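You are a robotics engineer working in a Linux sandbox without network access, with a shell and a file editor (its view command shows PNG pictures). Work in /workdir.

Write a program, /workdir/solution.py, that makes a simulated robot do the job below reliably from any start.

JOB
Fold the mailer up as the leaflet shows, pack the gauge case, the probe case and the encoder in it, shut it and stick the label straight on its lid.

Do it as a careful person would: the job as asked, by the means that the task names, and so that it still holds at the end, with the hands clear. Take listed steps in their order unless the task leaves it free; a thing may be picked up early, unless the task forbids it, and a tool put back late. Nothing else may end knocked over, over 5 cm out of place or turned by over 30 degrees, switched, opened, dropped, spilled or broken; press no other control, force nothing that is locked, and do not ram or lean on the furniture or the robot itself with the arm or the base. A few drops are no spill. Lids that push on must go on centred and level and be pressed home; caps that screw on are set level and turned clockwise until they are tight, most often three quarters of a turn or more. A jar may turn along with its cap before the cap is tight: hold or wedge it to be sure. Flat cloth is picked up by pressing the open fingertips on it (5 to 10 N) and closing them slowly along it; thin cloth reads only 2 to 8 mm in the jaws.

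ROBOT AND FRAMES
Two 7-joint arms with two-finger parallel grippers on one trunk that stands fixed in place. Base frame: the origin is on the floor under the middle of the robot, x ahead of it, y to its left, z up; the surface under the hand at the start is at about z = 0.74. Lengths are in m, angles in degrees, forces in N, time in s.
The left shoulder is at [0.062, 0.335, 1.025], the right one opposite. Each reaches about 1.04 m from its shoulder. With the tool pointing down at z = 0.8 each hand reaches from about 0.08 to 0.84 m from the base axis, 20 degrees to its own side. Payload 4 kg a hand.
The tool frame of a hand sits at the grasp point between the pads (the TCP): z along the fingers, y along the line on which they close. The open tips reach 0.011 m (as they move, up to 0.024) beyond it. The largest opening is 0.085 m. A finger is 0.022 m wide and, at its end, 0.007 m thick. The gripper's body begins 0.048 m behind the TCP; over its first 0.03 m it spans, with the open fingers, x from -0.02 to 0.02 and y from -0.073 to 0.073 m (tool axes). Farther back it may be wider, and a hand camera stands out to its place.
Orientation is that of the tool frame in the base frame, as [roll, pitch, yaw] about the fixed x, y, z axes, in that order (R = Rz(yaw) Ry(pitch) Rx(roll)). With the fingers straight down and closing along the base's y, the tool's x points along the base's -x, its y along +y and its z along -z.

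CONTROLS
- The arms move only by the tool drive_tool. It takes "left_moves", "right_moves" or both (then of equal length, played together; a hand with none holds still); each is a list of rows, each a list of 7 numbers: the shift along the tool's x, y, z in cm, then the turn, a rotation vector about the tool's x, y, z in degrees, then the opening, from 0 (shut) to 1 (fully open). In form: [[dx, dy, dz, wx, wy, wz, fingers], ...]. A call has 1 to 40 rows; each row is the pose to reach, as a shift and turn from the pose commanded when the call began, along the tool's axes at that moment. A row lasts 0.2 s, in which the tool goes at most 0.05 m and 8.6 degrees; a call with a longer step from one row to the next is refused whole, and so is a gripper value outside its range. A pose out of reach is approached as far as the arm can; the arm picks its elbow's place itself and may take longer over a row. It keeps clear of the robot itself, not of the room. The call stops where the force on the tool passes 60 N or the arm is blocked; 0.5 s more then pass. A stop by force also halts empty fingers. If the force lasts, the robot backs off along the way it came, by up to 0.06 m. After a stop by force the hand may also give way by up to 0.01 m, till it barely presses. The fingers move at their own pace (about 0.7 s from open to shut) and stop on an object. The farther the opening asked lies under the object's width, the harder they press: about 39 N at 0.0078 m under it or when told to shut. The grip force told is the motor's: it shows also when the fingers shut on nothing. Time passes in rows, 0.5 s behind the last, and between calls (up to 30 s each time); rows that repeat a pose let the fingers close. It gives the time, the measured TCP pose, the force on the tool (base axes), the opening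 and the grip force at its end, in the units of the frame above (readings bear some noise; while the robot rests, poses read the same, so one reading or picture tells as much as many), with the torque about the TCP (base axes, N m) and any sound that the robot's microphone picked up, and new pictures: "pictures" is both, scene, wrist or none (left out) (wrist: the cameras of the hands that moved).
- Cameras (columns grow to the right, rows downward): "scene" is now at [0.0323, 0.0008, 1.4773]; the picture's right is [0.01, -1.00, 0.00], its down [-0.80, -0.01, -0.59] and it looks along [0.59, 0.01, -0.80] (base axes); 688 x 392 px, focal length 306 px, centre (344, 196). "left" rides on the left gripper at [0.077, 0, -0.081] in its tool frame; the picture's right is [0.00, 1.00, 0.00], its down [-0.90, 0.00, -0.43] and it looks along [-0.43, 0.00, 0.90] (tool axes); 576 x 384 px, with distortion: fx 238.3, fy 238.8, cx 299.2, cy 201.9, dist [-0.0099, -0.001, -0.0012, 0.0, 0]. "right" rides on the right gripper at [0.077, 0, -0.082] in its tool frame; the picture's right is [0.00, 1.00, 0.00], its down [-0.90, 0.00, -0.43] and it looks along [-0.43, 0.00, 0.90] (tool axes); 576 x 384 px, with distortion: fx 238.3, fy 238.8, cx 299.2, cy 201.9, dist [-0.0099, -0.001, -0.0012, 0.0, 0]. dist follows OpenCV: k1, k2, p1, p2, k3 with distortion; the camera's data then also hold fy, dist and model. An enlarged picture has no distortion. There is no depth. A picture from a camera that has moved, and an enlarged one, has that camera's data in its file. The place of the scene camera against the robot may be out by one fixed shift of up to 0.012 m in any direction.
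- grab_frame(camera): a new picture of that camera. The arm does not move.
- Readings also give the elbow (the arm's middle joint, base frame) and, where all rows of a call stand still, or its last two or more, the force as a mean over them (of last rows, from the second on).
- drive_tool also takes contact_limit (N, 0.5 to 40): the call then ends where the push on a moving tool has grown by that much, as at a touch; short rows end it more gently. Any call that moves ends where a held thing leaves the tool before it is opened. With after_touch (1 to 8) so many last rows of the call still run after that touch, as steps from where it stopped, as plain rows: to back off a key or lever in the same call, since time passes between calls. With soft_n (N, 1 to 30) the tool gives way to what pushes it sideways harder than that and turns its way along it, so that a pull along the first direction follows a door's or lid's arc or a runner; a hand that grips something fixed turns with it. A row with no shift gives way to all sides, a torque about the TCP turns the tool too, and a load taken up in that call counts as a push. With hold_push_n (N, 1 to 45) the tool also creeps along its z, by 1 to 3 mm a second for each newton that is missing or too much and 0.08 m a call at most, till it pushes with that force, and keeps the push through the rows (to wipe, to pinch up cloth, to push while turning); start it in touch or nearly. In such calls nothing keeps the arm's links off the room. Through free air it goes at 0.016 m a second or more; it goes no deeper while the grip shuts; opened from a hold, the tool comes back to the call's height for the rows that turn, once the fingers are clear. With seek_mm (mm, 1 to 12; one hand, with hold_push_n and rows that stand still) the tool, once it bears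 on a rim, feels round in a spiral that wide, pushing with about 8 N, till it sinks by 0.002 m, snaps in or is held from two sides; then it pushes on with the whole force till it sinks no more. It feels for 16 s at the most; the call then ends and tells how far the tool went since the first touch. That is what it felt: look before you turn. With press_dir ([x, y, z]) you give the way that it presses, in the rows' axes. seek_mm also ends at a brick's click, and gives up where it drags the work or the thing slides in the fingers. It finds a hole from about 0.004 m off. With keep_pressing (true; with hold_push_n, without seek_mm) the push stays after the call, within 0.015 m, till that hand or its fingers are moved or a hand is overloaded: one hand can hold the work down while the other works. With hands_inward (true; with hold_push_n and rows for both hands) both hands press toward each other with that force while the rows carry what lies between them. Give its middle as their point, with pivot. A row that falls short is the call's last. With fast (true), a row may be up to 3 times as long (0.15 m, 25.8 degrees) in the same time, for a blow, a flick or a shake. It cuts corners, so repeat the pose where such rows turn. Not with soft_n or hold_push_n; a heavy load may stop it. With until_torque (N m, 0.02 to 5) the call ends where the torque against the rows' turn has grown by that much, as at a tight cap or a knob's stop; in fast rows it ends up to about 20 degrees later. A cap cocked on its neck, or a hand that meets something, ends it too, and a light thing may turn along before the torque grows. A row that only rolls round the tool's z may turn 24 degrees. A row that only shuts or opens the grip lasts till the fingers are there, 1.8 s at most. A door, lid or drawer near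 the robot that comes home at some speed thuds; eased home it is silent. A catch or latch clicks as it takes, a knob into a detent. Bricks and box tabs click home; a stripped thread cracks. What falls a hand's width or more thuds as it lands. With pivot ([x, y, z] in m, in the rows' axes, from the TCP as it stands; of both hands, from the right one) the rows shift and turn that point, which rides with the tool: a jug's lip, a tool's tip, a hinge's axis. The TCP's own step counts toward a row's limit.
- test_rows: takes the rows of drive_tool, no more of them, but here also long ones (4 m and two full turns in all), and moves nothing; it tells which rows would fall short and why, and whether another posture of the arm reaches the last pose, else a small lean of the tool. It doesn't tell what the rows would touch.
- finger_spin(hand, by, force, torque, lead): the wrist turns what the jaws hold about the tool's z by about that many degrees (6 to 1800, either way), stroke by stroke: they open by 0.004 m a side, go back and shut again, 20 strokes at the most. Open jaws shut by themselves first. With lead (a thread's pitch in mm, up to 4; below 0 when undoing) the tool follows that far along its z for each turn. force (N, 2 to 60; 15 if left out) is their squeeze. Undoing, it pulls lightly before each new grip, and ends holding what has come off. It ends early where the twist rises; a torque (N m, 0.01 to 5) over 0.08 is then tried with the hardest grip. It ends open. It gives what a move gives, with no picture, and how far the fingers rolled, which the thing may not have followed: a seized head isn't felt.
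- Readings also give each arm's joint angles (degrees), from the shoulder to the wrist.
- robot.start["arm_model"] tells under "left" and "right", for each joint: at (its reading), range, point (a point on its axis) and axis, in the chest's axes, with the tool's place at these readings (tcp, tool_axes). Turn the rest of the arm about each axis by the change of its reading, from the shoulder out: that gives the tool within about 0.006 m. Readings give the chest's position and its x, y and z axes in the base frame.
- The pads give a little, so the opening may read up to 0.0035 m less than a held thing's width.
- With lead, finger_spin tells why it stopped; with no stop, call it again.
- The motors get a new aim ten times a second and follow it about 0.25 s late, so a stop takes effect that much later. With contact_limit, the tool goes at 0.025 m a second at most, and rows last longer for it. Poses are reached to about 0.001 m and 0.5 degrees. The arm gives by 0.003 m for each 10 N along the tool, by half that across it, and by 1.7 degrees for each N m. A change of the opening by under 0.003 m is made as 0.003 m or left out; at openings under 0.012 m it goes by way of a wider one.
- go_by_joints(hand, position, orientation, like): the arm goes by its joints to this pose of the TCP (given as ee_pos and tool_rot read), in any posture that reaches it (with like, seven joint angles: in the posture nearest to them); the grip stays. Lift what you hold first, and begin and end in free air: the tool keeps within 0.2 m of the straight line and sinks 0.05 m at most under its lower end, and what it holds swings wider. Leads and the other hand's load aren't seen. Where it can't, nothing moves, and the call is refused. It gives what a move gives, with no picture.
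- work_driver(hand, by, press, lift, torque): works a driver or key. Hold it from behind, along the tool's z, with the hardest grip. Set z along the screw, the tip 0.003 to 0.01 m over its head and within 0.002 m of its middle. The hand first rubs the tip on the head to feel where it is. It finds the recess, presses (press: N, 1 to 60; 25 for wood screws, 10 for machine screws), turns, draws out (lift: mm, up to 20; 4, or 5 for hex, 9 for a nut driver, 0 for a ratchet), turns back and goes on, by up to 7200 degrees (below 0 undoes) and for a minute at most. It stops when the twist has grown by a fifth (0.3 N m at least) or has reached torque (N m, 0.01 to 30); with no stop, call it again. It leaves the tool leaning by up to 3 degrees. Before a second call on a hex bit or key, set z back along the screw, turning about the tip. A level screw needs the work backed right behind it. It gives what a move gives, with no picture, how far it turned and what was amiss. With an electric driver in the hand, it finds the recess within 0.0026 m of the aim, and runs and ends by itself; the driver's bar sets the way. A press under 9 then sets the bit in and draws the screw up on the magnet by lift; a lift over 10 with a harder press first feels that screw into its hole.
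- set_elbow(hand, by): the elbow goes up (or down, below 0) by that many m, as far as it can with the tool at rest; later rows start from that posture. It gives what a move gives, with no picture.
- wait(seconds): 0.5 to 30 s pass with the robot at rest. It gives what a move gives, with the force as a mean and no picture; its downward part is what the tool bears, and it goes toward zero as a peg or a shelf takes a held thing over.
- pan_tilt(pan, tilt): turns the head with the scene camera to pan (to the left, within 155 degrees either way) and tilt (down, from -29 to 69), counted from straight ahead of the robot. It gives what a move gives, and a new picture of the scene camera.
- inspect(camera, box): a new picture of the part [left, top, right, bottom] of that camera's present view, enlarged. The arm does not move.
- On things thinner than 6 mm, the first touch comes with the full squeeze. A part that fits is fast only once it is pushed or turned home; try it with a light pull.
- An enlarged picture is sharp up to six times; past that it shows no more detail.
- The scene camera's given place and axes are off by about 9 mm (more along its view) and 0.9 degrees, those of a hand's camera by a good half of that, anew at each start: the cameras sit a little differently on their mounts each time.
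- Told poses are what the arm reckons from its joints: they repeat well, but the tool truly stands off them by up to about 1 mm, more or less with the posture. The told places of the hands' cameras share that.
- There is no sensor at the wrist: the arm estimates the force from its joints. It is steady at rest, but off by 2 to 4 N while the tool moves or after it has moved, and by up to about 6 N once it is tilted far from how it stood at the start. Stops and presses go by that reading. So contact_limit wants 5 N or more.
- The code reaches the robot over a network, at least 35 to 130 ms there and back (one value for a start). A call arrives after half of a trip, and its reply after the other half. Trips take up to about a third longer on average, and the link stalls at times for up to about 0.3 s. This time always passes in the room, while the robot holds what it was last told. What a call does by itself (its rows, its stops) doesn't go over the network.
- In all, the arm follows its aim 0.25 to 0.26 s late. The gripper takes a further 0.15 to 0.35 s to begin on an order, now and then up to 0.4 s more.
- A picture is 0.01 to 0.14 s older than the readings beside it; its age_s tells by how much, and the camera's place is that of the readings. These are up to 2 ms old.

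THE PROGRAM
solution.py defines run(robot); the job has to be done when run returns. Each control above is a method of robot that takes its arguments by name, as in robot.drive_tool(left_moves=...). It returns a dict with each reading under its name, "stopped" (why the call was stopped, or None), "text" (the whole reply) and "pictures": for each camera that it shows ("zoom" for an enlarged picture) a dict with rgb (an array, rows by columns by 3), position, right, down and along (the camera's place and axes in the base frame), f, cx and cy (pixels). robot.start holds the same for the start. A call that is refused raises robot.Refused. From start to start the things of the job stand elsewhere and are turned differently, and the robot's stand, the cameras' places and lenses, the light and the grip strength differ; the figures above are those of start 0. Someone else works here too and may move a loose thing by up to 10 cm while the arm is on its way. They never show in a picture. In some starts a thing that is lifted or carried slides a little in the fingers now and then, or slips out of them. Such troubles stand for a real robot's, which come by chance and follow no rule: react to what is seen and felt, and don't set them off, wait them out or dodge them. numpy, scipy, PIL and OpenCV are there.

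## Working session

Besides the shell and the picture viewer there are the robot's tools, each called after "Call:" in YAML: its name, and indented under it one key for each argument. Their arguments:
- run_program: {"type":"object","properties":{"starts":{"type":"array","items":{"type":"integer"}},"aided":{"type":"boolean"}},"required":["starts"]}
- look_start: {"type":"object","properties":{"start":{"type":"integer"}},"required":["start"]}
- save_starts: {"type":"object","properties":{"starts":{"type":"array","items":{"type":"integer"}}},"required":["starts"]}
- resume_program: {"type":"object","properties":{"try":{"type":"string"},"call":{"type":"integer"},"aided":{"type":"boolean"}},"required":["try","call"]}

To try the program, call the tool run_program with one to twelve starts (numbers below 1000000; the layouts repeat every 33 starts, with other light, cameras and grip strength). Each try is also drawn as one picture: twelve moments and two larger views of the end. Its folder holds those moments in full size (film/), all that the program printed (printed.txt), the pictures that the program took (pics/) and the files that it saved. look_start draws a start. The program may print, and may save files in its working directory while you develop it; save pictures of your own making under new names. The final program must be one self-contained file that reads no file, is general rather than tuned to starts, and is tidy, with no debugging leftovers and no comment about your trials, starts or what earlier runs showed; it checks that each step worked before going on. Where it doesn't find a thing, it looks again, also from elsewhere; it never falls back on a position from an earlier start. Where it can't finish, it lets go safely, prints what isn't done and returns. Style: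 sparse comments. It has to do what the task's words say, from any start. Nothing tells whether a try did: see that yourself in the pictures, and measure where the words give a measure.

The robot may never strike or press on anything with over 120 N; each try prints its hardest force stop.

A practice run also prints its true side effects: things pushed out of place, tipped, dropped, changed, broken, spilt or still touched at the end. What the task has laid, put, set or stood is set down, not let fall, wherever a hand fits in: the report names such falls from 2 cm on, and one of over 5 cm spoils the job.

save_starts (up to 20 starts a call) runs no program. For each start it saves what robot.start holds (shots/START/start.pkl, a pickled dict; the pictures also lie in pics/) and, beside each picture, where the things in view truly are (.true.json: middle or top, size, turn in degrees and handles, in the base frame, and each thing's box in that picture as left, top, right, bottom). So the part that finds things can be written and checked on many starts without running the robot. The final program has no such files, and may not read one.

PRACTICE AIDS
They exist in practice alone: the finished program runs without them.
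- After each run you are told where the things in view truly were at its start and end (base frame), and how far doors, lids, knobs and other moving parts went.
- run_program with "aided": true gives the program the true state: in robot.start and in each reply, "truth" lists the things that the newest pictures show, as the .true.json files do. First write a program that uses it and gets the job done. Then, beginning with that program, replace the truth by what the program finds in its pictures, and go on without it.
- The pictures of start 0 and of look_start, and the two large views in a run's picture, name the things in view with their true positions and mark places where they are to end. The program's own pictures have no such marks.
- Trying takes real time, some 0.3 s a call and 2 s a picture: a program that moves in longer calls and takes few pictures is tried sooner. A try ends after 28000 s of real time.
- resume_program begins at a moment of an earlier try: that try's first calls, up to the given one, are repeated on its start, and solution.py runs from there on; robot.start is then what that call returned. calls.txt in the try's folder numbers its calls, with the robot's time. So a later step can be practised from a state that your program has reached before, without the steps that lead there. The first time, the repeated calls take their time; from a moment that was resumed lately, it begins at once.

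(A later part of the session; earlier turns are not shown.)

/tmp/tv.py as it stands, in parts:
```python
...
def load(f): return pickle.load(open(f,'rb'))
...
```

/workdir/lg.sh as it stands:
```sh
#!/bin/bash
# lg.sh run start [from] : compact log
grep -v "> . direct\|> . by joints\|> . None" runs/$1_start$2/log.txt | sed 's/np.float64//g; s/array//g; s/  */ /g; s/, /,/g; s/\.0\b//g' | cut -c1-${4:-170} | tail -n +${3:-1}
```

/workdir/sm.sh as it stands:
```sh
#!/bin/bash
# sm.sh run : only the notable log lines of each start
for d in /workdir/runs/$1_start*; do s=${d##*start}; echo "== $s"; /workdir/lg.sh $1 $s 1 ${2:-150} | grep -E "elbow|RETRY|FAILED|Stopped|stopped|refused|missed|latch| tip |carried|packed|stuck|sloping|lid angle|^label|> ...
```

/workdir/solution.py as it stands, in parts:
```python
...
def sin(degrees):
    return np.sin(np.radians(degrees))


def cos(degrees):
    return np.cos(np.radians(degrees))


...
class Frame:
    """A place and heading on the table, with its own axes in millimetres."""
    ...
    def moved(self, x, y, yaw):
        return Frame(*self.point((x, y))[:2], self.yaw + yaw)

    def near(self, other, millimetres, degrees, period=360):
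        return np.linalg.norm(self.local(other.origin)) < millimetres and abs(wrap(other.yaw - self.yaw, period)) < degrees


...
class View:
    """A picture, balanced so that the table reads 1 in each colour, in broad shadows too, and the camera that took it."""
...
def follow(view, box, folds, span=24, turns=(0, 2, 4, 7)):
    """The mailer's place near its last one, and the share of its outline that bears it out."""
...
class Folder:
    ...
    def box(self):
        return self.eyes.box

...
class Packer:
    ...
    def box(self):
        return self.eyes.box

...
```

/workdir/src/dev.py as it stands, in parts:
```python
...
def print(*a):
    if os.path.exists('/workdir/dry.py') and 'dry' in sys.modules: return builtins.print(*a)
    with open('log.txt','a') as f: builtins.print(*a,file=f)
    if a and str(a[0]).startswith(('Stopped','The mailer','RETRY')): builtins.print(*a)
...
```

Call:
run_program:
  starts: [17,6,4,19]
  aided: true

```text
start 17: the program ran to its end; ended at 1047 s after 475 calls; force stops 0; side effects: none; picture: runs/071_start17/film.png
truly, at the start (base frame, m): mailer middle [0.566, -0.121, 0.741], turned 30.0 degrees; gauge case middle [0.706, 0.352, 0.748], turned -38.0 degrees; mailer inside top [0.564, -0.118, 0.743], turned 30.0 degrees; probe case middle [0.532, 0.289, 0.748], turned -167.0 degrees; encoder middle [0.753, 0.114, 0.748], turned -154.0 degrees; label middle [0.511, -0.48, 0.815], turned -125.0 degrees; mailer left outer wall middle [0.439, -0.195, 0.741], turned to 0.0 degrees (shut 90.0, open 0.0); mailer left front ear middle [0.501, -0.278, 0.741], turned to -0.0 degrees (shut 90.0, open 0.0); mailer tuck flap middle [0.412, 0.143, 0.741], turned to -0.0 degrees (shut 90.0, open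 0.0); mailer left wall top middle [0.404, -0.215, 0.741], turned to 0.0 degrees (shut 90.0, open 0.0); mailer front wall middle [0.618, -0.211, 0.741], turned to 0.0 degrees (shut 90.0, open 0.0); mailer right lid wing middle [0.57, 0.121, 0.741], turned to 0.0 degrees (shut 90.0, open 0.0); mailer left inner wall middle [0.369, -0.235, 0.741], turned to 0.0 degrees (shut 90.0, open 0.0); mailer left back ear middle [0.397, -0.1, 0.741], turned to 0.0 degrees (shut 90.0, open 0.0); mailer lid middle [0.462, 0.057, 0.741], turned to 0.0 degrees (shut 90.0, open 0.0); mailer back wall middle [0.513, -0.031, 0.741], turned to -0.0 degrees (shut 90.0, open 0.0)
truly, at the end (base frame, m): label middle [0.438, 0.007, 0.816], turned -91.0 degrees; mailer left wall top middle [0.44, 0.134, 0.817], turned to 85.4 degrees (shut 90.0, open 0.0); label feeder middle [0.538, -0.499, 0.777], turned -125.0 degrees; mailer left outer wall middle [0.44, 0.137, 0.779], turned to 89.7 degrees (shut 90.0, open 0.0); mailer left inner wall middle [0.44, 0.13, 0.78], turned to 94.0 degrees (shut 90.0, open 0.0); mailer right wall top middle [0.438, -0.076, 0.817], turned to 81.5 degrees (shut 90.0, open 0.0); mailer right outer wall middle [0.438, -0.08, 0.779], turned to 89.7 degrees (shut 90.0, open 0.0); mailer right lid wing middle [0.439, -0.068, 0.786], turned to 90.9 degrees (shut 90.0, open 0.0); mailer right inner wall middle [0.438, -0.073, 0.781], turned to 97.9 degrees (shut 90.0, open 0.0); mailer lid middle [0.439, 0.029, 0.814], turned to 91.2 degrees (shut 90.0, open 0.0)
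truly, parts that move: mailer left outer wall turns from 90 (shut) to 0 (open) degrees: 0 at the start, 0 to 90.3 on the way, 89.7 at the end; mailer left front ear turns from 90 (shut) to 0 (open) degrees: -0 at the start, -78.6 to 170.6 on the way, 89.6 at the end; mailer tuck flap turns from 90 (shut) to 0 (open) degrees: -0 at the start, -0 to 141.3 on the way, 88.5 at the end; mailer left wall top turns from 90 (shut) to 0 (open) degrees: 0 at the start, -0.1 to 87.3 on the way, 85.4 at the end; mailer front wall turns from 90 (shut) to 0 (open) degrees: 0 at the start, 0 to 161.7 on the way, 89.4 at the end; mailer right lid wing turns from 90 (shut) to 0 (open) degrees: 0 at the start, -0.7 to 172 on the way, 90.9 at the end; mailer left inner wall turns from 90 (shut) to 0 (open) degrees: 0 at the start, -0.1 to 110.5 on the way, 94 at the end; mailer left back ear turns from 90 (shut) to 0 (open) degrees: 0 at the start, -78.8 to 169.1 on the way, 89.6 at the end
The mailer is folded, packed, shut and labelled.

start 6: the program ran to its end; ended at 994 s after 423 calls; force stops 0; side effects: none; picture: runs/071_start6/film.png
truly, at the start (base frame, m): mailer middle [0.596, -0.049, 0.741], turned -107.0 degrees; gauge case middle [0.506, 0.299, 0.748], turned -20.0 degrees; mailer inside top [0.6, -0.05, 0.743], turned -107.0 degrees; probe case middle [0.723, 0.468, 0.748], turned -101.0 degrees; encoder middle [0.712, 0.332, 0.748], turned 137.0 degrees; label middle [0.63, -0.369, 0.815], turned -81.0 degrees; mailer right outer wall middle [0.553, -0.189, 0.741], turned to -0.0 degrees (shut 90.0, open 0.0); mailer right front ear middle [0.458, -0.148, 0.741], turned to -0.0 degrees (shut 90.0, open 0.0); mailer right wall top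 middle [0.541, -0.228, 0.741], turned to 0.0 degrees (shut 90.0, open 0.0); mailer front wall middle [0.497, -0.018, 0.741], turned to 0.0 degrees (shut 90.0, open 0.0); mailer right inner wall middle [0.529, -0.266, 0.741], turned to 0.0 degrees (shut 90.0, open 0.0); mailer right back ear middle [0.654, -0.209, 0.741], turned to 0.0 degrees (shut 90.0, open 0.0); mailer back wall middle [0.696, -0.08, 0.741], turned to -0.0 degrees (shut 90.0, open 0.0); mailer left front ear middle [0.538, 0.11, 0.741], turned to -0.0 degrees (shut 90.0, open 0.0); mailer left inner wall middle [0.664, 0.168, 0.741], turned to 0.0 degrees (shut 90.0, open 0.0); mailer left outer wall middle [0.64, 0.09, 0.741], turned to -0.0 degrees (shut 90.0, open 0.0)
truly, at the end (base frame, m): label middle [0.483, 0.013, 0.816], turned -91.0 degrees; mailer left wall top middle [0.486, 0.139, 0.817], turned to 79.7 degrees (shut 90.0, open 0.0); mailer left inner wall middle [0.486, 0.135, 0.781], turned to 99.7 degrees (shut 90.0, open 0.0); label feeder middle [0.663, -0.364, 0.777], turned -81.0 degrees; mailer right wall top middle [0.48, -0.071, 0.817], turned to 77.6 degrees (shut 90.0, open 0.0); mailer right outer wall middle [0.48, -0.075, 0.779], turned to 89.8 degrees (shut 90.0, open 0.0); mailer right inner wall middle [0.48, -0.068, 0.781], turned to 101.7 degrees (shut 90.0, open 0.0); mailer lid middle [0.484, 0.034, 0.814], turned to 91.1 degrees (shut 90.0, open 0.0)
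truly, parts that move: mailer right outer wall turns from 90 (shut) to 0 (open) degrees: -0 at the start, -0 to 90.3 on the way, 89.8 at the end; mailer right front ear turns from 90 (shut) to 0 (open) degrees: -0 at the start, -77.9 to 169.6 on the way, 89.6 at the end; mailer right wall top turns from 90 (shut) to 0 (open) degrees: 0 at the start, 0 to 80.4 on the way, 77.6 at the end; mailer front wall turns from 90 (shut) to 0 (open) degrees: 0 at the start, -0.7 to 161.5 on the way, 89.4 at the end; mailer right inner wall turns from 90 (shut) to 0 (open) degrees: 0 at the start, -0.1 to 120.2 on the way, 101.7 at the end; mailer right back ear turns from 90 (shut) to 0 (open) degrees: 0 at the start, -78.8 to 166.3 on the way, 89.6 at the end; mailer back wall turns from 90 (shut) to 0 (open) degrees: -0 at the start, -0 to 161.8 on the way, 90.9 at the end; mailer left front ear turns from 90 (shut) to 0 (open) degrees: -0 at the start, -77.9 to 172 on the way, 89.6 at the end
The mailer is folded, packed, shut and labelled.

start 4: the program ran to its end; ended at 988 s after 434 calls; force stops 0; side effects: none; picture: runs/071_start4/film.png
truly, at the start (base frame, m): mailer middle [0.53, 0.155, 0.741], turned -86.0 degrees; gauge case middle [0.379, 0.362, 0.748], turned 54.0 degrees; mailer inside top [0.534, 0.155, 0.743], turned -86.0 degrees; probe case middle [0.662, 0.407, 0.748], turned -144.0 degrees; encoder middle [0.495, 0.584, 0.748], turned -109.0 degrees; label middle [0.693, -0.249, 0.815], turned -98.0 degrees; mailer left inner wall middle [0.514, 0.381, 0.741], turned to 0.0 degrees (shut 90.0, open 0.0); mailer left wall top middle [0.517, 0.341, 0.741], turned to 0.0 degrees (shut 90.0, open 0.0); mailer right front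 ear middle [0.437, 0.013, 0.741], turned to -0.0 degrees (shut 90.0, open 0.0); mailer left outer wall middle [0.52, 0.301, 0.741], turned to 0.0 degrees (shut 90.0, open 0.0); mailer front wall middle [0.427, 0.148, 0.741], turned to 0.0 degrees (shut 90.0, open 0.0); mailer left front ear middle [0.418, 0.282, 0.741], turned to -0.0 degrees (shut 90.0, open 0.0); mailer right outer wall middle [0.541, 0.009, 0.741], turned to 0.0 degrees (shut 90.0, open 0.0); mailer right wall top middle [0.543, -0.031, 0.741], turned to 0.0 degrees (shut 90.0, open 0.0); mailer right inner wall middle [0.546, -0.072, 0.741], turned to 0.0 degrees (shut 90.0, open 0.0); mailer left back ear middle [0.623, 0.297, 0.741], turned to 0.0 degrees (shut 90.0, open 0.0)
truly, at the end (base frame, m): label middle [0.431, 0.011, 0.816], turned -92.0 degrees; mailer left wall top middle [0.438, 0.138, 0.817], turned to 79.0 degrees (shut 90.0, open 0.0); mailer left outer wall middle [0.439, 0.141, 0.779], turned to 89.7 degrees (shut 90.0, open 0.0); mailer left inner wall middle [0.438, 0.134, 0.781], turned to 100.4 degrees (shut 90.0, open 0.0); mailer right wall top middle [0.431, -0.073, 0.817], turned to 80.3 degrees (shut 90.0, open 0.0); mailer right outer wall middle [0.431, -0.076, 0.779], turned to 89.7 degrees (shut 90.0, open 0.0); mailer right inner wall middle [0.431, -0.069, 0.781], turned to 99.1 degrees (shut 90.0, open 0.0); mailer right lid wing middle [0.432, -0.063, 0.786], turned to 93.3 degrees (shut 90.0, open 0.0); mailer lid middle [0.435, 0.033, 0.814], turned to 91.0 degrees (shut 90.0, open 0.0)
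truly, parts that move: mailer left inner wall turns from 90 (shut) to 0 (open) degrees: 0 at the start, 0 to 122.2 on the way, 100.4 at the end; mailer left wall top turns from 90 (shut) to 0 (open) degrees: 0 at the start, 0 to 81.7 on the way, 79 at the end; mailer right front ear turns from 90 (shut) to 0 (open) degrees: -0 at the start, -78.5 to 170.3 on the way, 89.6 at the end; mailer left outer wall turns from 90 (shut) to 0 (open) degrees: 0 at the start, 0 to 90.3 on the way, 89.7 at the end; mailer front wall turns from 90 (shut) to 0 (open) degrees: 0 at the start, 0 to 161.7 on the way, 89.3 at the end; mailer left front ear turns from 90 (shut) to 0 (open) degrees: -0 at the start, -78.5 to 169.7 on the way, 89.6 at the end; mailer right outer wall turns from 90 (shut) to 0 (open) degrees: 0 at the start, 0 to 90.3 on the way, 89.7 at the end; mailer right wall top turns from 90 (shut) to 0 (open) degrees: 0 at the start, 0 to 83.2 on the way, 80.3 at the end
The mailer is folded, packed, shut and labelled.

start 19: the program ran to its end; ended at 949 s after 416 calls; force stops 0; side effects: none; picture: runs/071_start19/film.png
truly, at the start (base frame, m): mailer middle [0.561, -0.041, 0.741], turned -95.0 degrees; gauge case middle [0.529, 0.462, 0.748], turned -55.0 degrees; mailer inside top [0.565, -0.042, 0.743], turned -95.0 degrees; probe case middle [0.619, 0.394, 0.748], turned 91.0 degrees; encoder middle [0.716, 0.245, 0.748], turned -175.0 degrees; label middle [0.51, -0.383, 0.815], turned -84.0 degrees; mailer left inner wall middle [0.58, 0.185, 0.741], turned to 0.0 degrees (shut 90.0, open 0.0); mailer left wall top middle [0.577, 0.145, 0.741], turned to 0.0 degrees (shut 90.0, open 0.0); mailer front wall middle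 [0.458, -0.033, 0.741], turned to 0.0 degrees (shut 90.0, open 0.0); mailer right front ear middle [0.447, -0.167, 0.741], turned to -0.0 degrees (shut 90.0, open 0.0); mailer left outer wall middle [0.574, 0.104, 0.741], turned to -0.0 degrees (shut 90.0, open 0.0); mailer left front ear middle [0.47, 0.102, 0.741], turned to -0.0 degrees (shut 90.0, open 0.0); mailer right outer wall middle [0.549, -0.187, 0.741], turned to -0.0 degrees (shut 90.0, open 0.0); mailer right wall top middle [0.545, -0.228, 0.741], turned to 0.0 degrees (shut 90.0, open 0.0); mailer left back ear middle [0.675, 0.085, 0.741], turned to 0.0 degrees (shut 90.0, open 0.0); mailer right inner wall middle [0.542, -0.268, 0.741], turned to 0.0 degrees (shut 90.0, open 0.0)
truly, at the end (base frame, m): label middle [0.496, 0.029, 0.816], turned -90.0 degrees; label feeder middle [0.543, -0.38, 0.777], turned -84.0 degrees; mailer left wall top middle [0.498, 0.155, 0.817], turned to 83.4 degrees (shut 90.0, open 0.0); mailer left outer wall middle [0.498, 0.158, 0.779], turned to 89.7 degrees (shut 90.0, open 0.0); mailer left inner wall middle [0.498, 0.151, 0.78], turned to 96.0 degrees (shut 90.0, open 0.0); mailer right wall top middle [0.494, -0.055, 0.817], turned to 86.4 degrees (shut 90.0, open 0.0); mailer lid middle [0.496, 0.05, 0.814], turned to 91.0 degrees (shut 90.0, open 0.0); mailer right outer wall middle [0.494, -0.059, 0.779], turned to 89.7 degrees (shut 90.0, open 0.0); mailer front wall middle [0.429, 0.051, 0.779], turned to 89.3 degrees (shut 90.0, open 0.0); mailer tuck flap middle [0.432, 0.051, 0.778], turned to 88.6 degrees (shut 90.0, open 0.0); mailer right lid wing middle [0.495, -0.046, 0.786], turned to 92.7 degrees (shut 90.0, open 0.0); mailer right inner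 wall middle [0.494, -0.052, 0.78], turned to 93.0 degrees (shut 90.0, open 0.0)
truly, parts that move: mailer left inner wall turns from 90 (shut) to 0 (open) degrees: 0 at the start, -0.1 to 98.4 on the way, 96 at the end; mailer left wall top turns from 90 (shut) to 0 (open) degrees: 0 at the start, 0 to 83.8 on the way, 83.4 at the end; mailer front wall turns from 90 (shut) to 0 (open) degrees: 0 at the start, -1.3 to 161.7 on the way, 89.3 at the end; mailer right front ear turns from 90 (shut) to 0 (open) degrees: -0 at the start, -78.5 to 170 on the way, 89.6 at the end; mailer left outer wall turns from 90 (shut) to 0 (open) degrees: -0 at the start, -0 to 90.3 on the way, 89.7 at the end; mailer left front ear turns from 90 (shut) to 0 (open) degrees: -0 at the start, -78.5 to 167.9 on the way, 89.6 at the end; mailer right outer wall turns from 90 (shut) to 0 (open) degrees: -0 at the start, -0 to 90.3 on the way, 89.7 at the end; mailer right wall top turns from 90 (shut) to 0 (open) degrees: 0 at the start, 0 to 89 on the way, 86.4 at the end
The mailer is folded, packed, shut and labelled.
```

```bash
cd /workdir; ./sm.sh 071; grep -h latch runs/071*/log.txt
```

```text
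== 17
 elbow pan __init__ 0 0.46 [-28,39,-73,88,38,81,132]| elbow set run 0.46 0.36 [-8,24,-31,89,13,71,155]| elbow go_ take_posture 0.38 0.43 [-32,26,-60,84,23,83,62]| elbow dri hover 0.14 0.44 [-33,26,-61,84,22,83,62]| elbow dri drag 0.42 0.43 [-19,46,-49,106,33,46,-17]| elbow set stand_clear 0.41 0.38 [-40,10,-41,88,6,84,-4]| 18.7 22.8 L L elbow set stand_clear 0.41 0.38 [-38,9,-39,88,6,84,88]| elbow set stand_clear 0.4 0.36 [-30,8,-29,89,4,84,91]| label [0.6,0.6,-0.3]| > r ((1.8),0,1,58,45,6) | S S stuck [0.5,0.9,-0.6] [1] ([0.5,-0.1,76],(-0.4),2)| 
== 19
 elbow pan __init__ 0 0.51 [-39,43,-68,82,39,81,150]| elbow set run 0.51 0.41 [-21,29,-29,83,14,72,171]| 19.3 elbow dri fold_front_wall 0.25 0.43 [-16,54,-55,106,44,34,123]| 23.5 L L label [-0.7,1.2,0.4]| > r ((2),0,1,70,45,6) | S stuck [0.6,1.4,-0] [1] ([1.5,-0,76],(1.1),2)| 
== 4
 19.4 22.6 > r row 1 : the held thing left the tool ([2,-0,10],[0,-1,2])| L L elbow set stand_clear 0.4 0.36 [-30,8,-30,89,4,84,92]| elbow dri take 0.36 0.43 [-17,48,-25,88,42,42,115]| > l row 18 : the held thing left the tool ([3,2,1],[-0,1,0])| elbow dri take 0.39 0.43 [-22,36,-41,132,84,25,93]| elbow set stand_clear 0.42 0.39 [-45,11,-49,88,8,84,88]| elbow dri take 0.33 0.44 [-24,37,-3,108,28,29,107]| elbow dri take 0.44 0.45 [-23,43,0,107,30,23,105]| label [-0.1,0.4,0.2]| > r ((0.6),0,-1,45,45,6) | S S stuck [1.4,2.1,-0.8] [0.98] ([2.6,0.8,76],(0.3),2)| 
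== 6
 19.7 23.4 L > l row 1 : the held thing left the tool ([0,0,3],[-0,-1,2])| L label [0.2,0.6,0.1]| > r ((1.2),0,-1,58,45,6) | S stuck [0.4,0.8,-0] [1] ([-0,2,76],(0.6),2)| 
  latch 0 2 [109.1, 3.2, 5.9] 9.2 [ 2. -9. 26.]
  latch 0 2 [-106.8, 3.2, 5.0] 9.2 [ 6.  5. 22.]
  latch 0 2 [106.1, 2.6, 5.1] 9.2 [ 0. -5. 37.]
  latch 0 2 [-105.3, 2.5, 5.5] 9.2 [-1.  3. 15.]
  latch 0 2 [108.6, 2.2, 5.4] 9.1 [ 0. -9. 27.]
  latch 0 2 [-106.4, 2.2, 5.9] 9.1 [-1.  8. 25.]
  latch 0 2 [107.2, 1.5, 5.8] 9.1 [-6. -7. 22.]
  latch 0 2 [-107.4, 3.0, 5.5] 9.5 [-2.  5. 23.]
```

```bash
cd /workdir; for d in runs/06[5-7]_start* runs/071_start*; do echo -n "${d##runs/} "; grep -h "packed" $d/log.txt | sed 's/np.float64//g; s/  */ /g; s/packed//; s/, /,/g; s/[()]//g' | tr '\n' '|'; echo; done
```

```text
065_start0   0 35 [-57.3,0.6,11.0],89.5,0|  34 68 [63.7,1.6,11.0],-89.5,0|  68 89 [7.5,5.2,11.0],-89.5,0|The mailer is folded,,shut and labelled.|
065_start1   0 33 [-56.6,1.1,11.0],89.1,0|  33 73 [64.1,9.9,11.0],-89.8,0|  72 95 [7.9,9.6,11.0],-88.8,0|The mailer is folded,,shut and labelled.|
065_start2   0 35 [-58.0,2.6,11.0],89.6,0|  35 68 [65.9,1.9,11.0],89.6,0|  68 89 [6.9,6.2,11.0],-89.5,0|The mailer is folded,,shut and labelled.|
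065_start3   0 37 [-58.7,0.6,11.0],-89.7,0|  37 76 [63.3,8.6,11.0],89.5,0|  76 98 [6.3,0.1,11.0],89.4,0|The mailer is folded,,shut and labelled.|
065_start5   0 35 [-56.5,4.5,11.0],89.0,0|  35 69 [64.3,4.4,11.0],-90.0,0|  69 92 [6.2,7.4,11.0],-90.0,0|The mailer is folded,,shut and labelled.|
065_start8   0 37 [-57.1,1.4,11.0],88.8,0|  37 75 [63.9,3.5,11.0],89.9,0|  75 97 [5.9,4.5,11.0],89.9,0|
066_start10   0 34 [-55.1,2.7,11.0],88.8,0|  34 68 [66.0,3.6,11.0],89.9,0|  68 88 [7.8,11.6,11.0],89.9,0|The mailer is folded,,shut and labelled.|
066_start11 
066_start12   1 38 [-56.6,2.4,11.0],89.9,0|  38 69 [64.3,3.1,11.0],89.9,0|  69 89 [7.3,3.2,11.0],89.9,0|The mailer is folded,,shut and labelled.|
066_start14   1 40 [-57.4,4.4,11.0],89.7,0|  39 73 [65.7,4.6,11.0],-89.3,0|  73 94 [6.6,11.9,11.0],89.7,0|The mailer is folded,,shut and labelled.|
066_start8 
066_start9   0 33 [-56.2,3.2,11.0],-89.3,0|  33 68 [64.8,2.6,11.0],-89.3,0|  67 89 [7.7,5.0,11.0],89.7,0|The mailer is folded,,shut and labelled.|
067_start11   2 49 [-57.1,4.9,11.0],89.2,0|  48 94 [63.9,5.4,11.0],-89.8,0|  94 116 [6.9,5.1,11.0],-89.8,0|The mailer is folded,,shut and labelled.|
067_start15   0 38 [-57.6,3.4,11.0],89.7,0|  38 78 [64.4,3.9,11.0],89.7,0|  78 101 [6.6,-1.7,11.0],89.7,0|The mailer is folded,,shut and labelled.|
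067_start16   0 39 [-55.7,6.6,11.0],89.4,0|  39 74 [63.4,2.4,11.0],89.4,0|  74 94 [8.4,7.9,11.0],89.4,0|The mailer is folded,,shut and labelled.|
067_start17   0 44 [-55.4,3.2,11.0],89.1,0|  45 79 [65.6,2.2,11.0],89.1,0|
067_start18   2 50 [-57.2,3.5,11.0],-90.0,0|  50 91 [67.9,5.0,11.0],90.0,0|  92 116 [6.3,9.1,11.0],-89.3,0|The mailer is folded,,shut and labelled.|
067_start8   0 36 [-57.3,2.2,11.0],88.5,0|  35 71 [62.5,1.2,11.0],-89.5,0|  71 93 [7.5,4.7,11.0],-89.5,0|The mailer is folded,,shut and labelled.|
071_start17   0 45 [-56.3,4.5,11.0],-89.9,0|  45 79 [63.6,4.9,11.0],-88.8,0|  79 101 [7.5,4.6,11.0],-89.9,0|The mailer is folded,,shut and labelled.|
071_start19   0 36 [-56.0,2.3,11.0],88.5,0|  36 70 [63.9,3.2,11.0],-89.4,0|  70 92 [7.0,0.6,11.0],89.6,0|The mailer is folded,,shut and labelled.|
071_start4   1 50 [-56.0,2.4,11.0],90.0,0|  50 93 [65.1,4.3,11.0],-89.0,0|  94 118 [6.9,5.4,11.0],90.0,0|The mailer is folded,,shut and labelled.|
071_start6   1 33 [-57.0,3.9,11.0],89.4,0|  34 68 [63.9,3.8,11.0],89.4,0|  68 89 [7.0,2.4,11.0],-89.6,0|The mailer is folded,,shut and labelled.|
```

View /workdir/runs/071_start19/film.png

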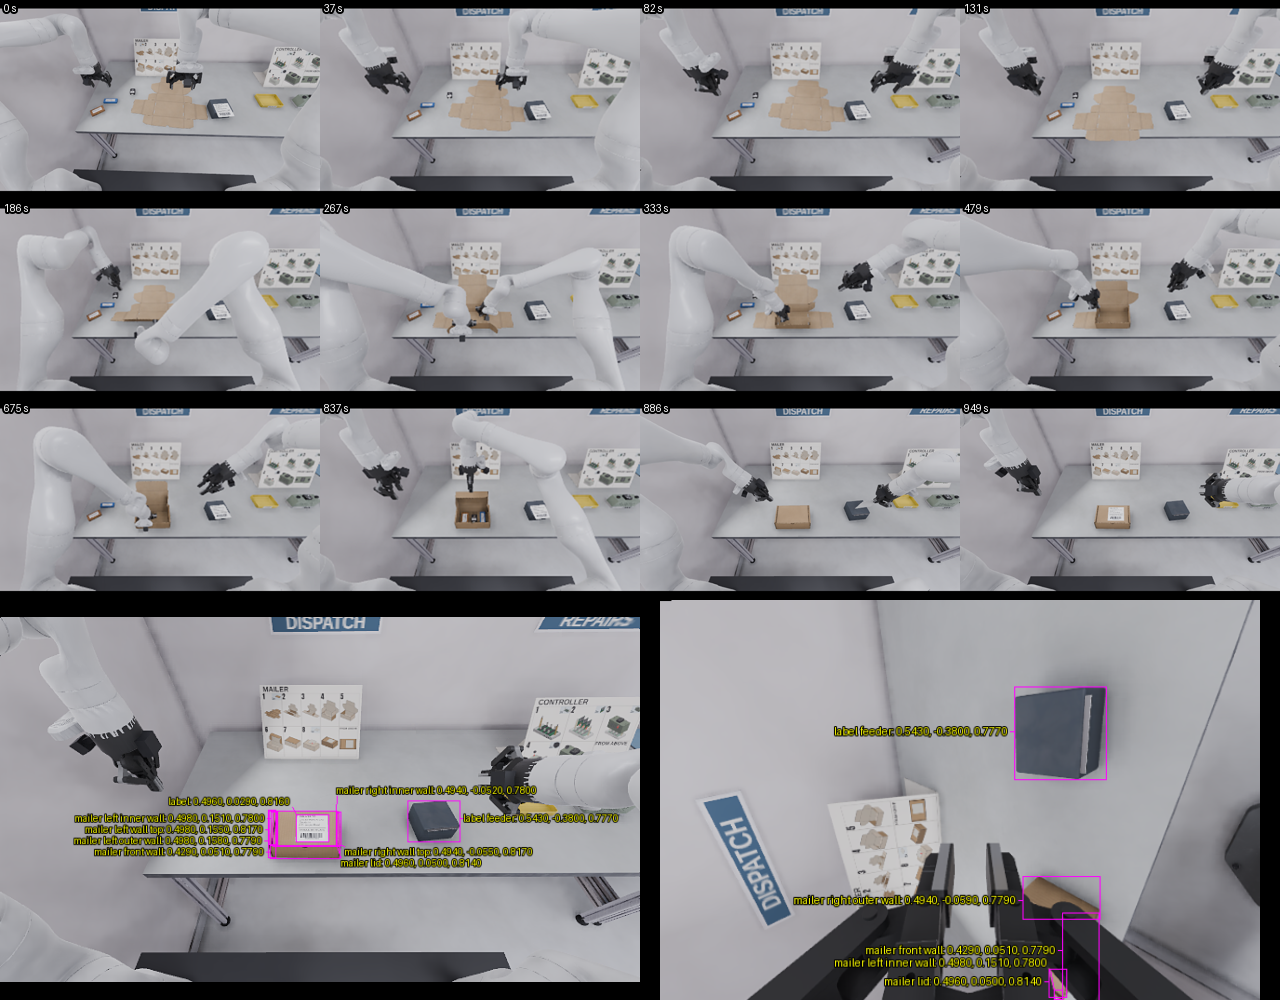

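```bash
cd /workdir; ls runs/071_start19/film | head -20; ls runs/071_start19/pics | head -5; python3 - <<'EOF'
import cv2,glob,pickle,numpy as np
tiles=[]
seen=set()
for d in sorted(glob.glob('/workdir/runs/06[3-7]_start*')+glob.glob('/workdir/runs/071_start*'))[::-1]:
    s=d.split('start')[1]
    if s in seen: continue
    fs=sorted(glob.glob(d+'/d*.pkl'))
    for f in fs:
        D=pickle.load(open(f,'rb'))
        if D['tag']=='shut' and D['cam']=='scene' or D['tag']=='stick' and D['cam']=='scene': pass
    p=sorted(glob.glob(d+'/film/*'))
    if not p: continue
    seen.add(s)
    im=cv2.imread(p[-1]) if 'scene' in p[-1] else cv2.imread([q for q in p if 'right' not in q and 'left' not in q][-1])
    print(s,im.shape,p[-1][-25:],end=';')
    t=cv2.resize(im[50:190,270:420],None,fx=2,fy=2,interpolation=cv2.INTER_CUBIC); cv2.putText(t,s,(3,20),0,.7,(0,0,255),2); tiles.append(t)
while len(tiles)%5: tiles.append(tiles[0]*0)
cv2.imwrite('/tmp/a.png',np.vstack([np.hstack(tiles[i:i+5]) for i in range(0,len(tiles),5)]))
EOF
```

```text
00_0s.png
01_37s.png
02_82s.png
03_131s.png
04_186s.png
05_267s.png
06_333s.png
07_479s.png
08_675s.png
09_837s.png
10_886s.png
11_949s.png
000_left.json
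000_left.png
000_right.json
000_right.png
000_scene.json
6 (400, 640, 3) 1_start6/film/11_994s.png;4 (400, 640, 3) 1_start4/film/11_988s.png;19 (400, 640, 3) _start19/film/11_949s.png;17 (400, 640, 3) start17/film/11_1047s.png;8 (400, 640, 3) 7_start8/film/11_935s.png;18 (400, 640, 3) _start18/film/11_938s.png;16 (400, 640, 3) _start16/film/11_998s.png;15 (400, 640, 3) _start15/film/11_999s.png;11 (400, 640, 3) _start11/film/11_938s.png;9 (400, 640, 3) 6_start9/film/11_914s.png;14 (400, 640, 3) _start14/film/11_936s.png;12 (400, 640, 3) _start12/film/11_999s.png;10 (400, 640, 3) _start10/film/11_922s.png;5 (400, 640, 3) 5_start5/film/11_925s.png;3 (400, 640, 3) 5_start3/film/11_978s.png;2 (400, 640, 3) 5_start2/film/11_976s.png;1 (400, 640, 3) 5_start1/film/11_953s.png;0 (400, 640, 3) _start0/film/11_1014s.png;7 (400, 640, 3) _start7/film/11_1050s.png;13 (400, 640, 3) start13/film/11_1007s.png;
```

View /tmp/a.png

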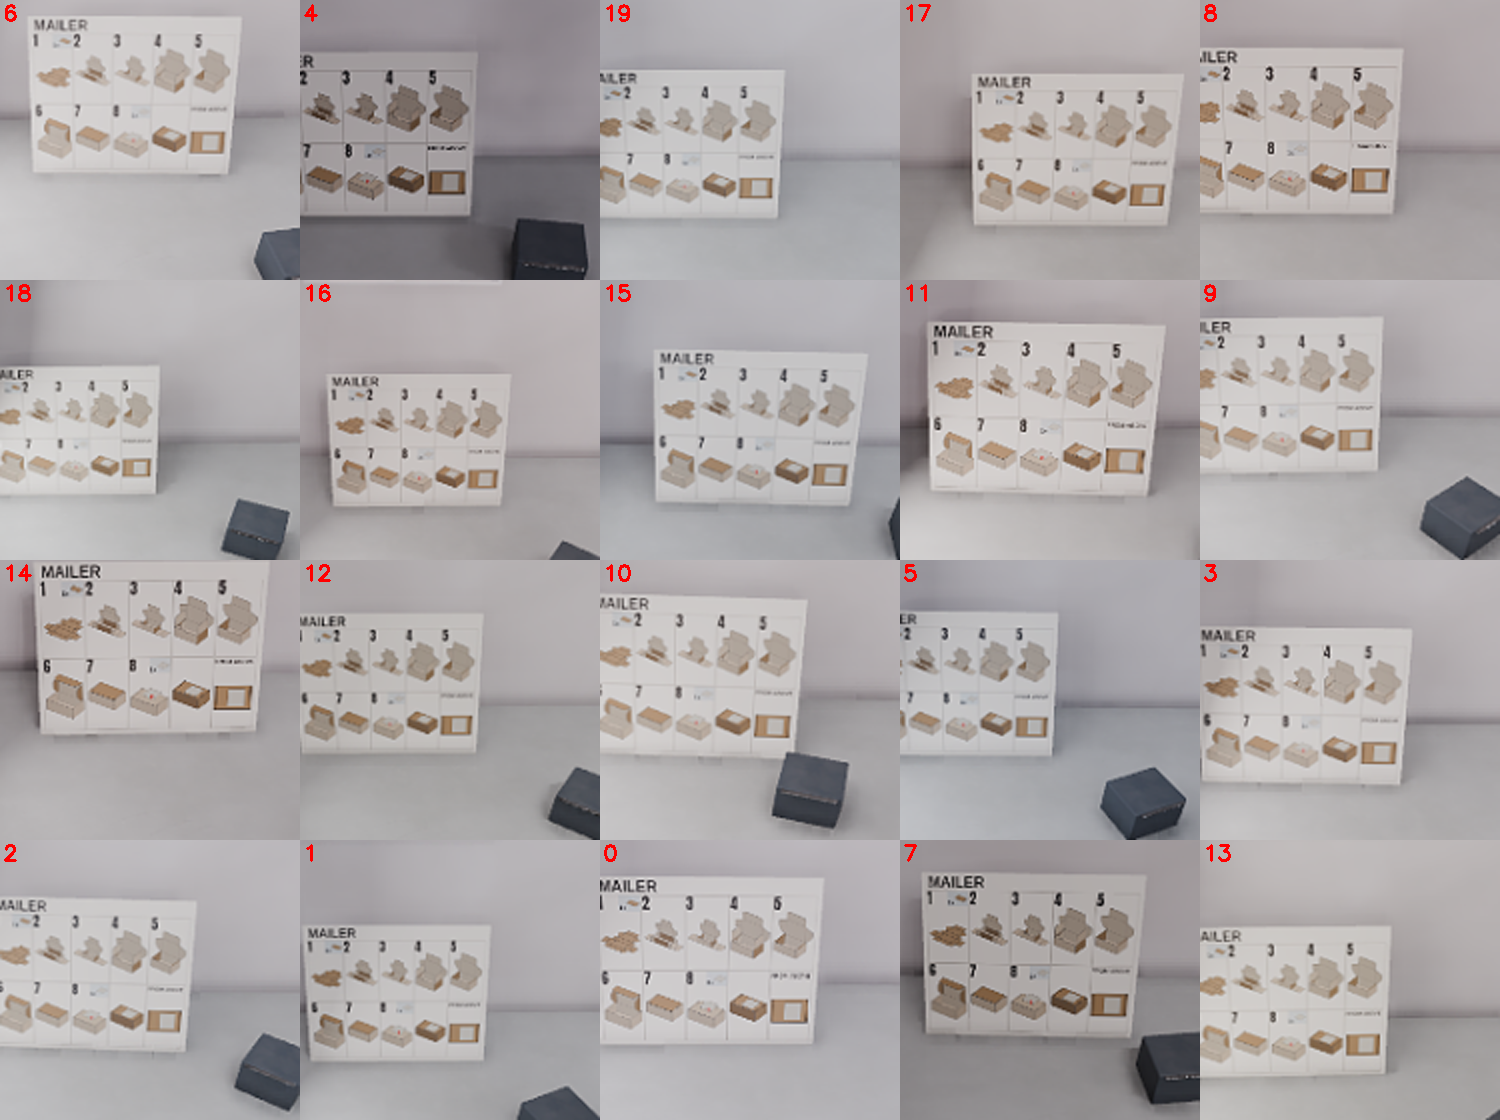

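```bash
cd /workdir; cat > /tmp/mv.py <<'EOF'
import sys,glob,pickle,re
import numpy as np
for d in sorted(glob.glob('/workdir/runs/06[3-7]_start*')+glob.glob('/workdir/runs/07[1-9]_start*')) if len(sys.argv)<2 else sorted(glob.glob(f'/workdir/runs/{sys.argv[1]}_start*')):
    last={}; out=[]
    for f in sorted(glob.glob(d+'/d*.pkl')):
        D=pickle.load(open(f,'rb'))
        for n in('mailer','gauge case','probe case','encoder','label feeder','label'):
            t=D['truth'].get(n)
            if not t: continue
            p=np.array(t['centre'])
            if n in last and np.linalg.norm(p-last[n])>.012 and p[2]<.7495 and last[n][2]<.7495 or (n in last and n=='label feeder' and np.linalg.norm(p-last[n])>.003): out.append(f"{f[-7:-4]}{D['tag'][:4]}:{n[:3]}{1000*np.linalg.norm(p-last[n]):.0f}")
            last[n]=p
    print(d[14:],*out)
EOF
python3 /tmp/mv.py; cat runs/06[5-7]_start*/log.txt runs/071*/log.txt | grep -o "^  [0-9]* [a-z ]* \[(np.float64([0-9.]*), [-0-9]*" | sed 's/\[(np.float64(/ /; s/),//' | awk '{s=$(NF-1); e=$NF; $1="";$NF="";$(NF-1)=""; if(!($0 in m)||s<m[$0])m[$0]=s; if(!($0 in v)||e<v[$0])v[$0]=e} END{for(k in m)print k,m[k],v[k]}' | sort -k1
```

```text
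063_start13 012prep:enc69 014prep:mai42 047thin:gau51
064_start17 012prep:pro110 014prep:gau34 016prep:enc271 018prep:mai66 020prep:mai32 022prep:mai18 024prep:mai73 056cont:gau237 073cont:enc16 078cont:enc17 083cont:enc16
064_start4 012prep:gau58 014prep:mai134 016prep:mai13 067cont:enc25
064_start6 012prep:gau110 014prep:enc35 016prep:mai118 018prep:mai16 048cont:gau28 067cont:enc26 075cont:enc69 077cont:enc80
064_start7 012prep:pro170 014prep:gau146 016prep:enc273 018prep:enc20 020prep:mai99 069cont:enc29
065_start0 012prep:pro198 014prep:mai28 016prep:mai15 062cont:enc108
065_start1 012prep:pro197 014prep:gau65 016prep:enc210 018prep:mai20
065_start2 012prep:pro76 014prep:gau81 016prep:mai90 046cont:gau36 054cont:pro247
065_start3 012prep:gau63 014prep:pro306 016prep:enc289 018prep:mai97
065_start5 012prep:mai85 014prep:mai13 056cont:enc204
065_start8 012prep:mai182 014prep:mai16 056cont:enc180
066_start10 012prep:enc66 014prep:pro158 016prep:mai48
066_start11 013prep:gau34 017prep:pro54 020prep:enc157
066_start12 012prep:pro157 014prep:mai110 016prep:mai16 046cont:gau286
066_start14 014prep:enc28 016prep:gau119 018prep:pro322 020prep:mai126
066_start8 012prep:mai181 014prep:mai16
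066_start9 012prep:pro96 014prep:enc161 016prep:mai44
067_start11 012prep:gau34 014prep:pro53 016prep:enc167 018prep:mai43
067_start15 012prep:gau102 014prep:pro200 016prep:enc136 018prep:enc78 020prep:mai180 022prep:mai18
067_start16 012prep:pro269 014prep:enc83 016prep:enc130 018prep:gau36 020prep:mai109 052cont:gau41
067_start17 012prep:enc307 014prep:pro125 016prep:gau66 018prep:mai65 020prep:mai29 022prep:mai21 024prep:mai71
067_start18 012prep:gau55 014prep:enc275 016prep:mai174 018prep:mai16 048cont:gau165
067_start8 012prep:mai183 014prep:mai15 056cont:enc174
071_start17 012prep:enc326 014prep:pro132 016prep:gau23 018prep:mai67 020prep:mai30 022prep:mai22 024prep:mai69
071_start19 012prep:enc112 014prep:mai106
071_start4 012prep:gau58 014prep:mai135 016prep:mai13 052cont:pro200
071_start6 012prep:gau112 014prep:enc33 016prep:mai120 018prep:mai16
 back wall   0.71 4444
 front wall   0.54 3423
 hold   0.5 0
 left back ear   0.81 398
 left front ear   0.8 478
 left side   0.61 1293
 left wing   0.69 432
 lid   0.57 4176
 pack   0.61 0
 right back ear   0.75 1530
 right front ear   0.75 360
 right side   0.63 950
 right wing   0.6 1436
 stick   0.44 0
 tuck flap   0.45 -6
```

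```bash
cd /workdir; cat /tmp/tt.py; cat > /tmp/td.py <<'EOF'
import sys,glob,pickle; sys.path.insert(0,'/workdir')
import numpy as np,cv2,time; cv2.setNumThreads(1)
import solution as S
g=np.random.default_rng(0)
for d in sys.argv[1:]:
    fs=sorted(glob.glob(d+'/d*.pkl')); Ds=[pickle.load(open(f,'rb')) for f in fs]; out=[]
    for i,D in enumerate(Ds[:-1]):
        if D['cam']=='scene' and D['tag'] in('hold','fold_tray','fold_lid','pack','stick') and g.random()<.35:
            N=Ds[i+1]; box=S.Frame(*N['box']); v=S.View(D['zoom'],D['errors']['scene']); a=g.uniform(0,360); r=g.uniform(35,100)
            pr=box.moved(r*S.cos(a),r*S.sin(a),g.uniform(-10,10)); b,sh=S.follow(v,pr,N['folds']); t=time.time(); b2,sh2=S.follow(v,pr,N['folds'],120,range(0,61,3))
            out.append(f"{i}:{sh:.2f}{'+' if b.near(box,4,2) else ''}/{sh2:.2f}{'+' if b2.near(box,4,2) else '!'}")
    print(d[-12:],*out,flush=True)
EOF
export OMP_NUM_THREADS=1; (python3 /tmp/td.py runs/071_start4 runs/071_start6 & python3 /tmp/td.py runs/071_start17 runs/067_start11; wait)
```

```text
# tracker regression on saved pictures: uses the next picture's folds (what was accepted) and the truth
import pickle,cv2,numpy as np,importlib.util,glob,sys,collections,os
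spec=importlib.util.spec_from_file_location('s',os.environ.get('SOL','/workdir/solution.py')); S=importlib.util.module_from_spec(spec); spec.loader.exec_module(S)
cv2.setNumThreads(1)
for run in sys.argv[1:]:
  D=[pickle.load(open(f,'rb')) for f in sorted(glob.glob(f'runs/{run}/d*.pkl'))]; A=[]; ev=[]
  for d,n in zip(D,D[1:]):
    if d['tag'] not in('hold','fold_tray','fold_lid','pack','shut','stick') or d['cam']!='scene': continue
    v=S.View(d['zoom'],d['errors']['scene']); B=S.Frame(*d['box']); folds=n['folds'] if n['tag']!='hold' else {**n['folds'],**({} if 'rocked' not in n['folds'] or n['folds']['rocked'] or 'lid' in n['folds'] else {'rocked':21,'back':21})} if d['tag']!='hold' else d['folds']
    if d['tag']=='hold': folds=d['folds']
    b,sh=S.follow(v,B,folds); T=S.box_from_truth({'truth':list(d['truth'].values())})
    if folds!=d['folds']: ev.append(int(v.evidence(S.mailer(folds),b)-v.evidence(S.mailer(d['folds']),b)))
    if T and not folds.get('rocked'): e=S.off(T,b); A.append([sh,np.hypot(*e[:2]),abs(e[2])])
  A=np.array(A); print(run,len(A),'share',np.percentile(A[:,0],[0,50]).round(2),'mm',np.percentile(A[:,1],[50,100]).round(1),'deg',A[:,2].max(),sorted(ev)[:5])
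s/071_start4 19:0.68+/0.68+ 26:0.88+/0.88+ 27:0.07/0.79+ 29:0.07/0.83+ 38:0.12/0.47+ 49:0.26/0.59! 63:0.95+/0.95+
/071_start17 29:0.66+/0.66+ 36:0.85+/0.86+ 37:0.07/0.77+ 39:0.07/0.79+ 48:0.06/0.57+ 59:0.26/0.97+ 71:0.97+/0.97+
/067_start11 20:0.67+/0.67+ 21:0.07/0.65+ 22:0.09/0.19! 24:0.77+/0.77+ 26:0.03/0.64+ 42:0.27/0.68+ 43:0.03/0.76+ 44:0.29/0.67+ 51:0.25/0.93+
s/071_start6 20:0.70+/0.70+ 21:0.12/0.68+ 22:0.01/0.16! 24:0.80+/0.79+ 26:0.05/0.60+ 42:0.20/0.73+ 43:0.04/0.79+ 44:0.19/0.69+ 51:0.15/0.59!
```

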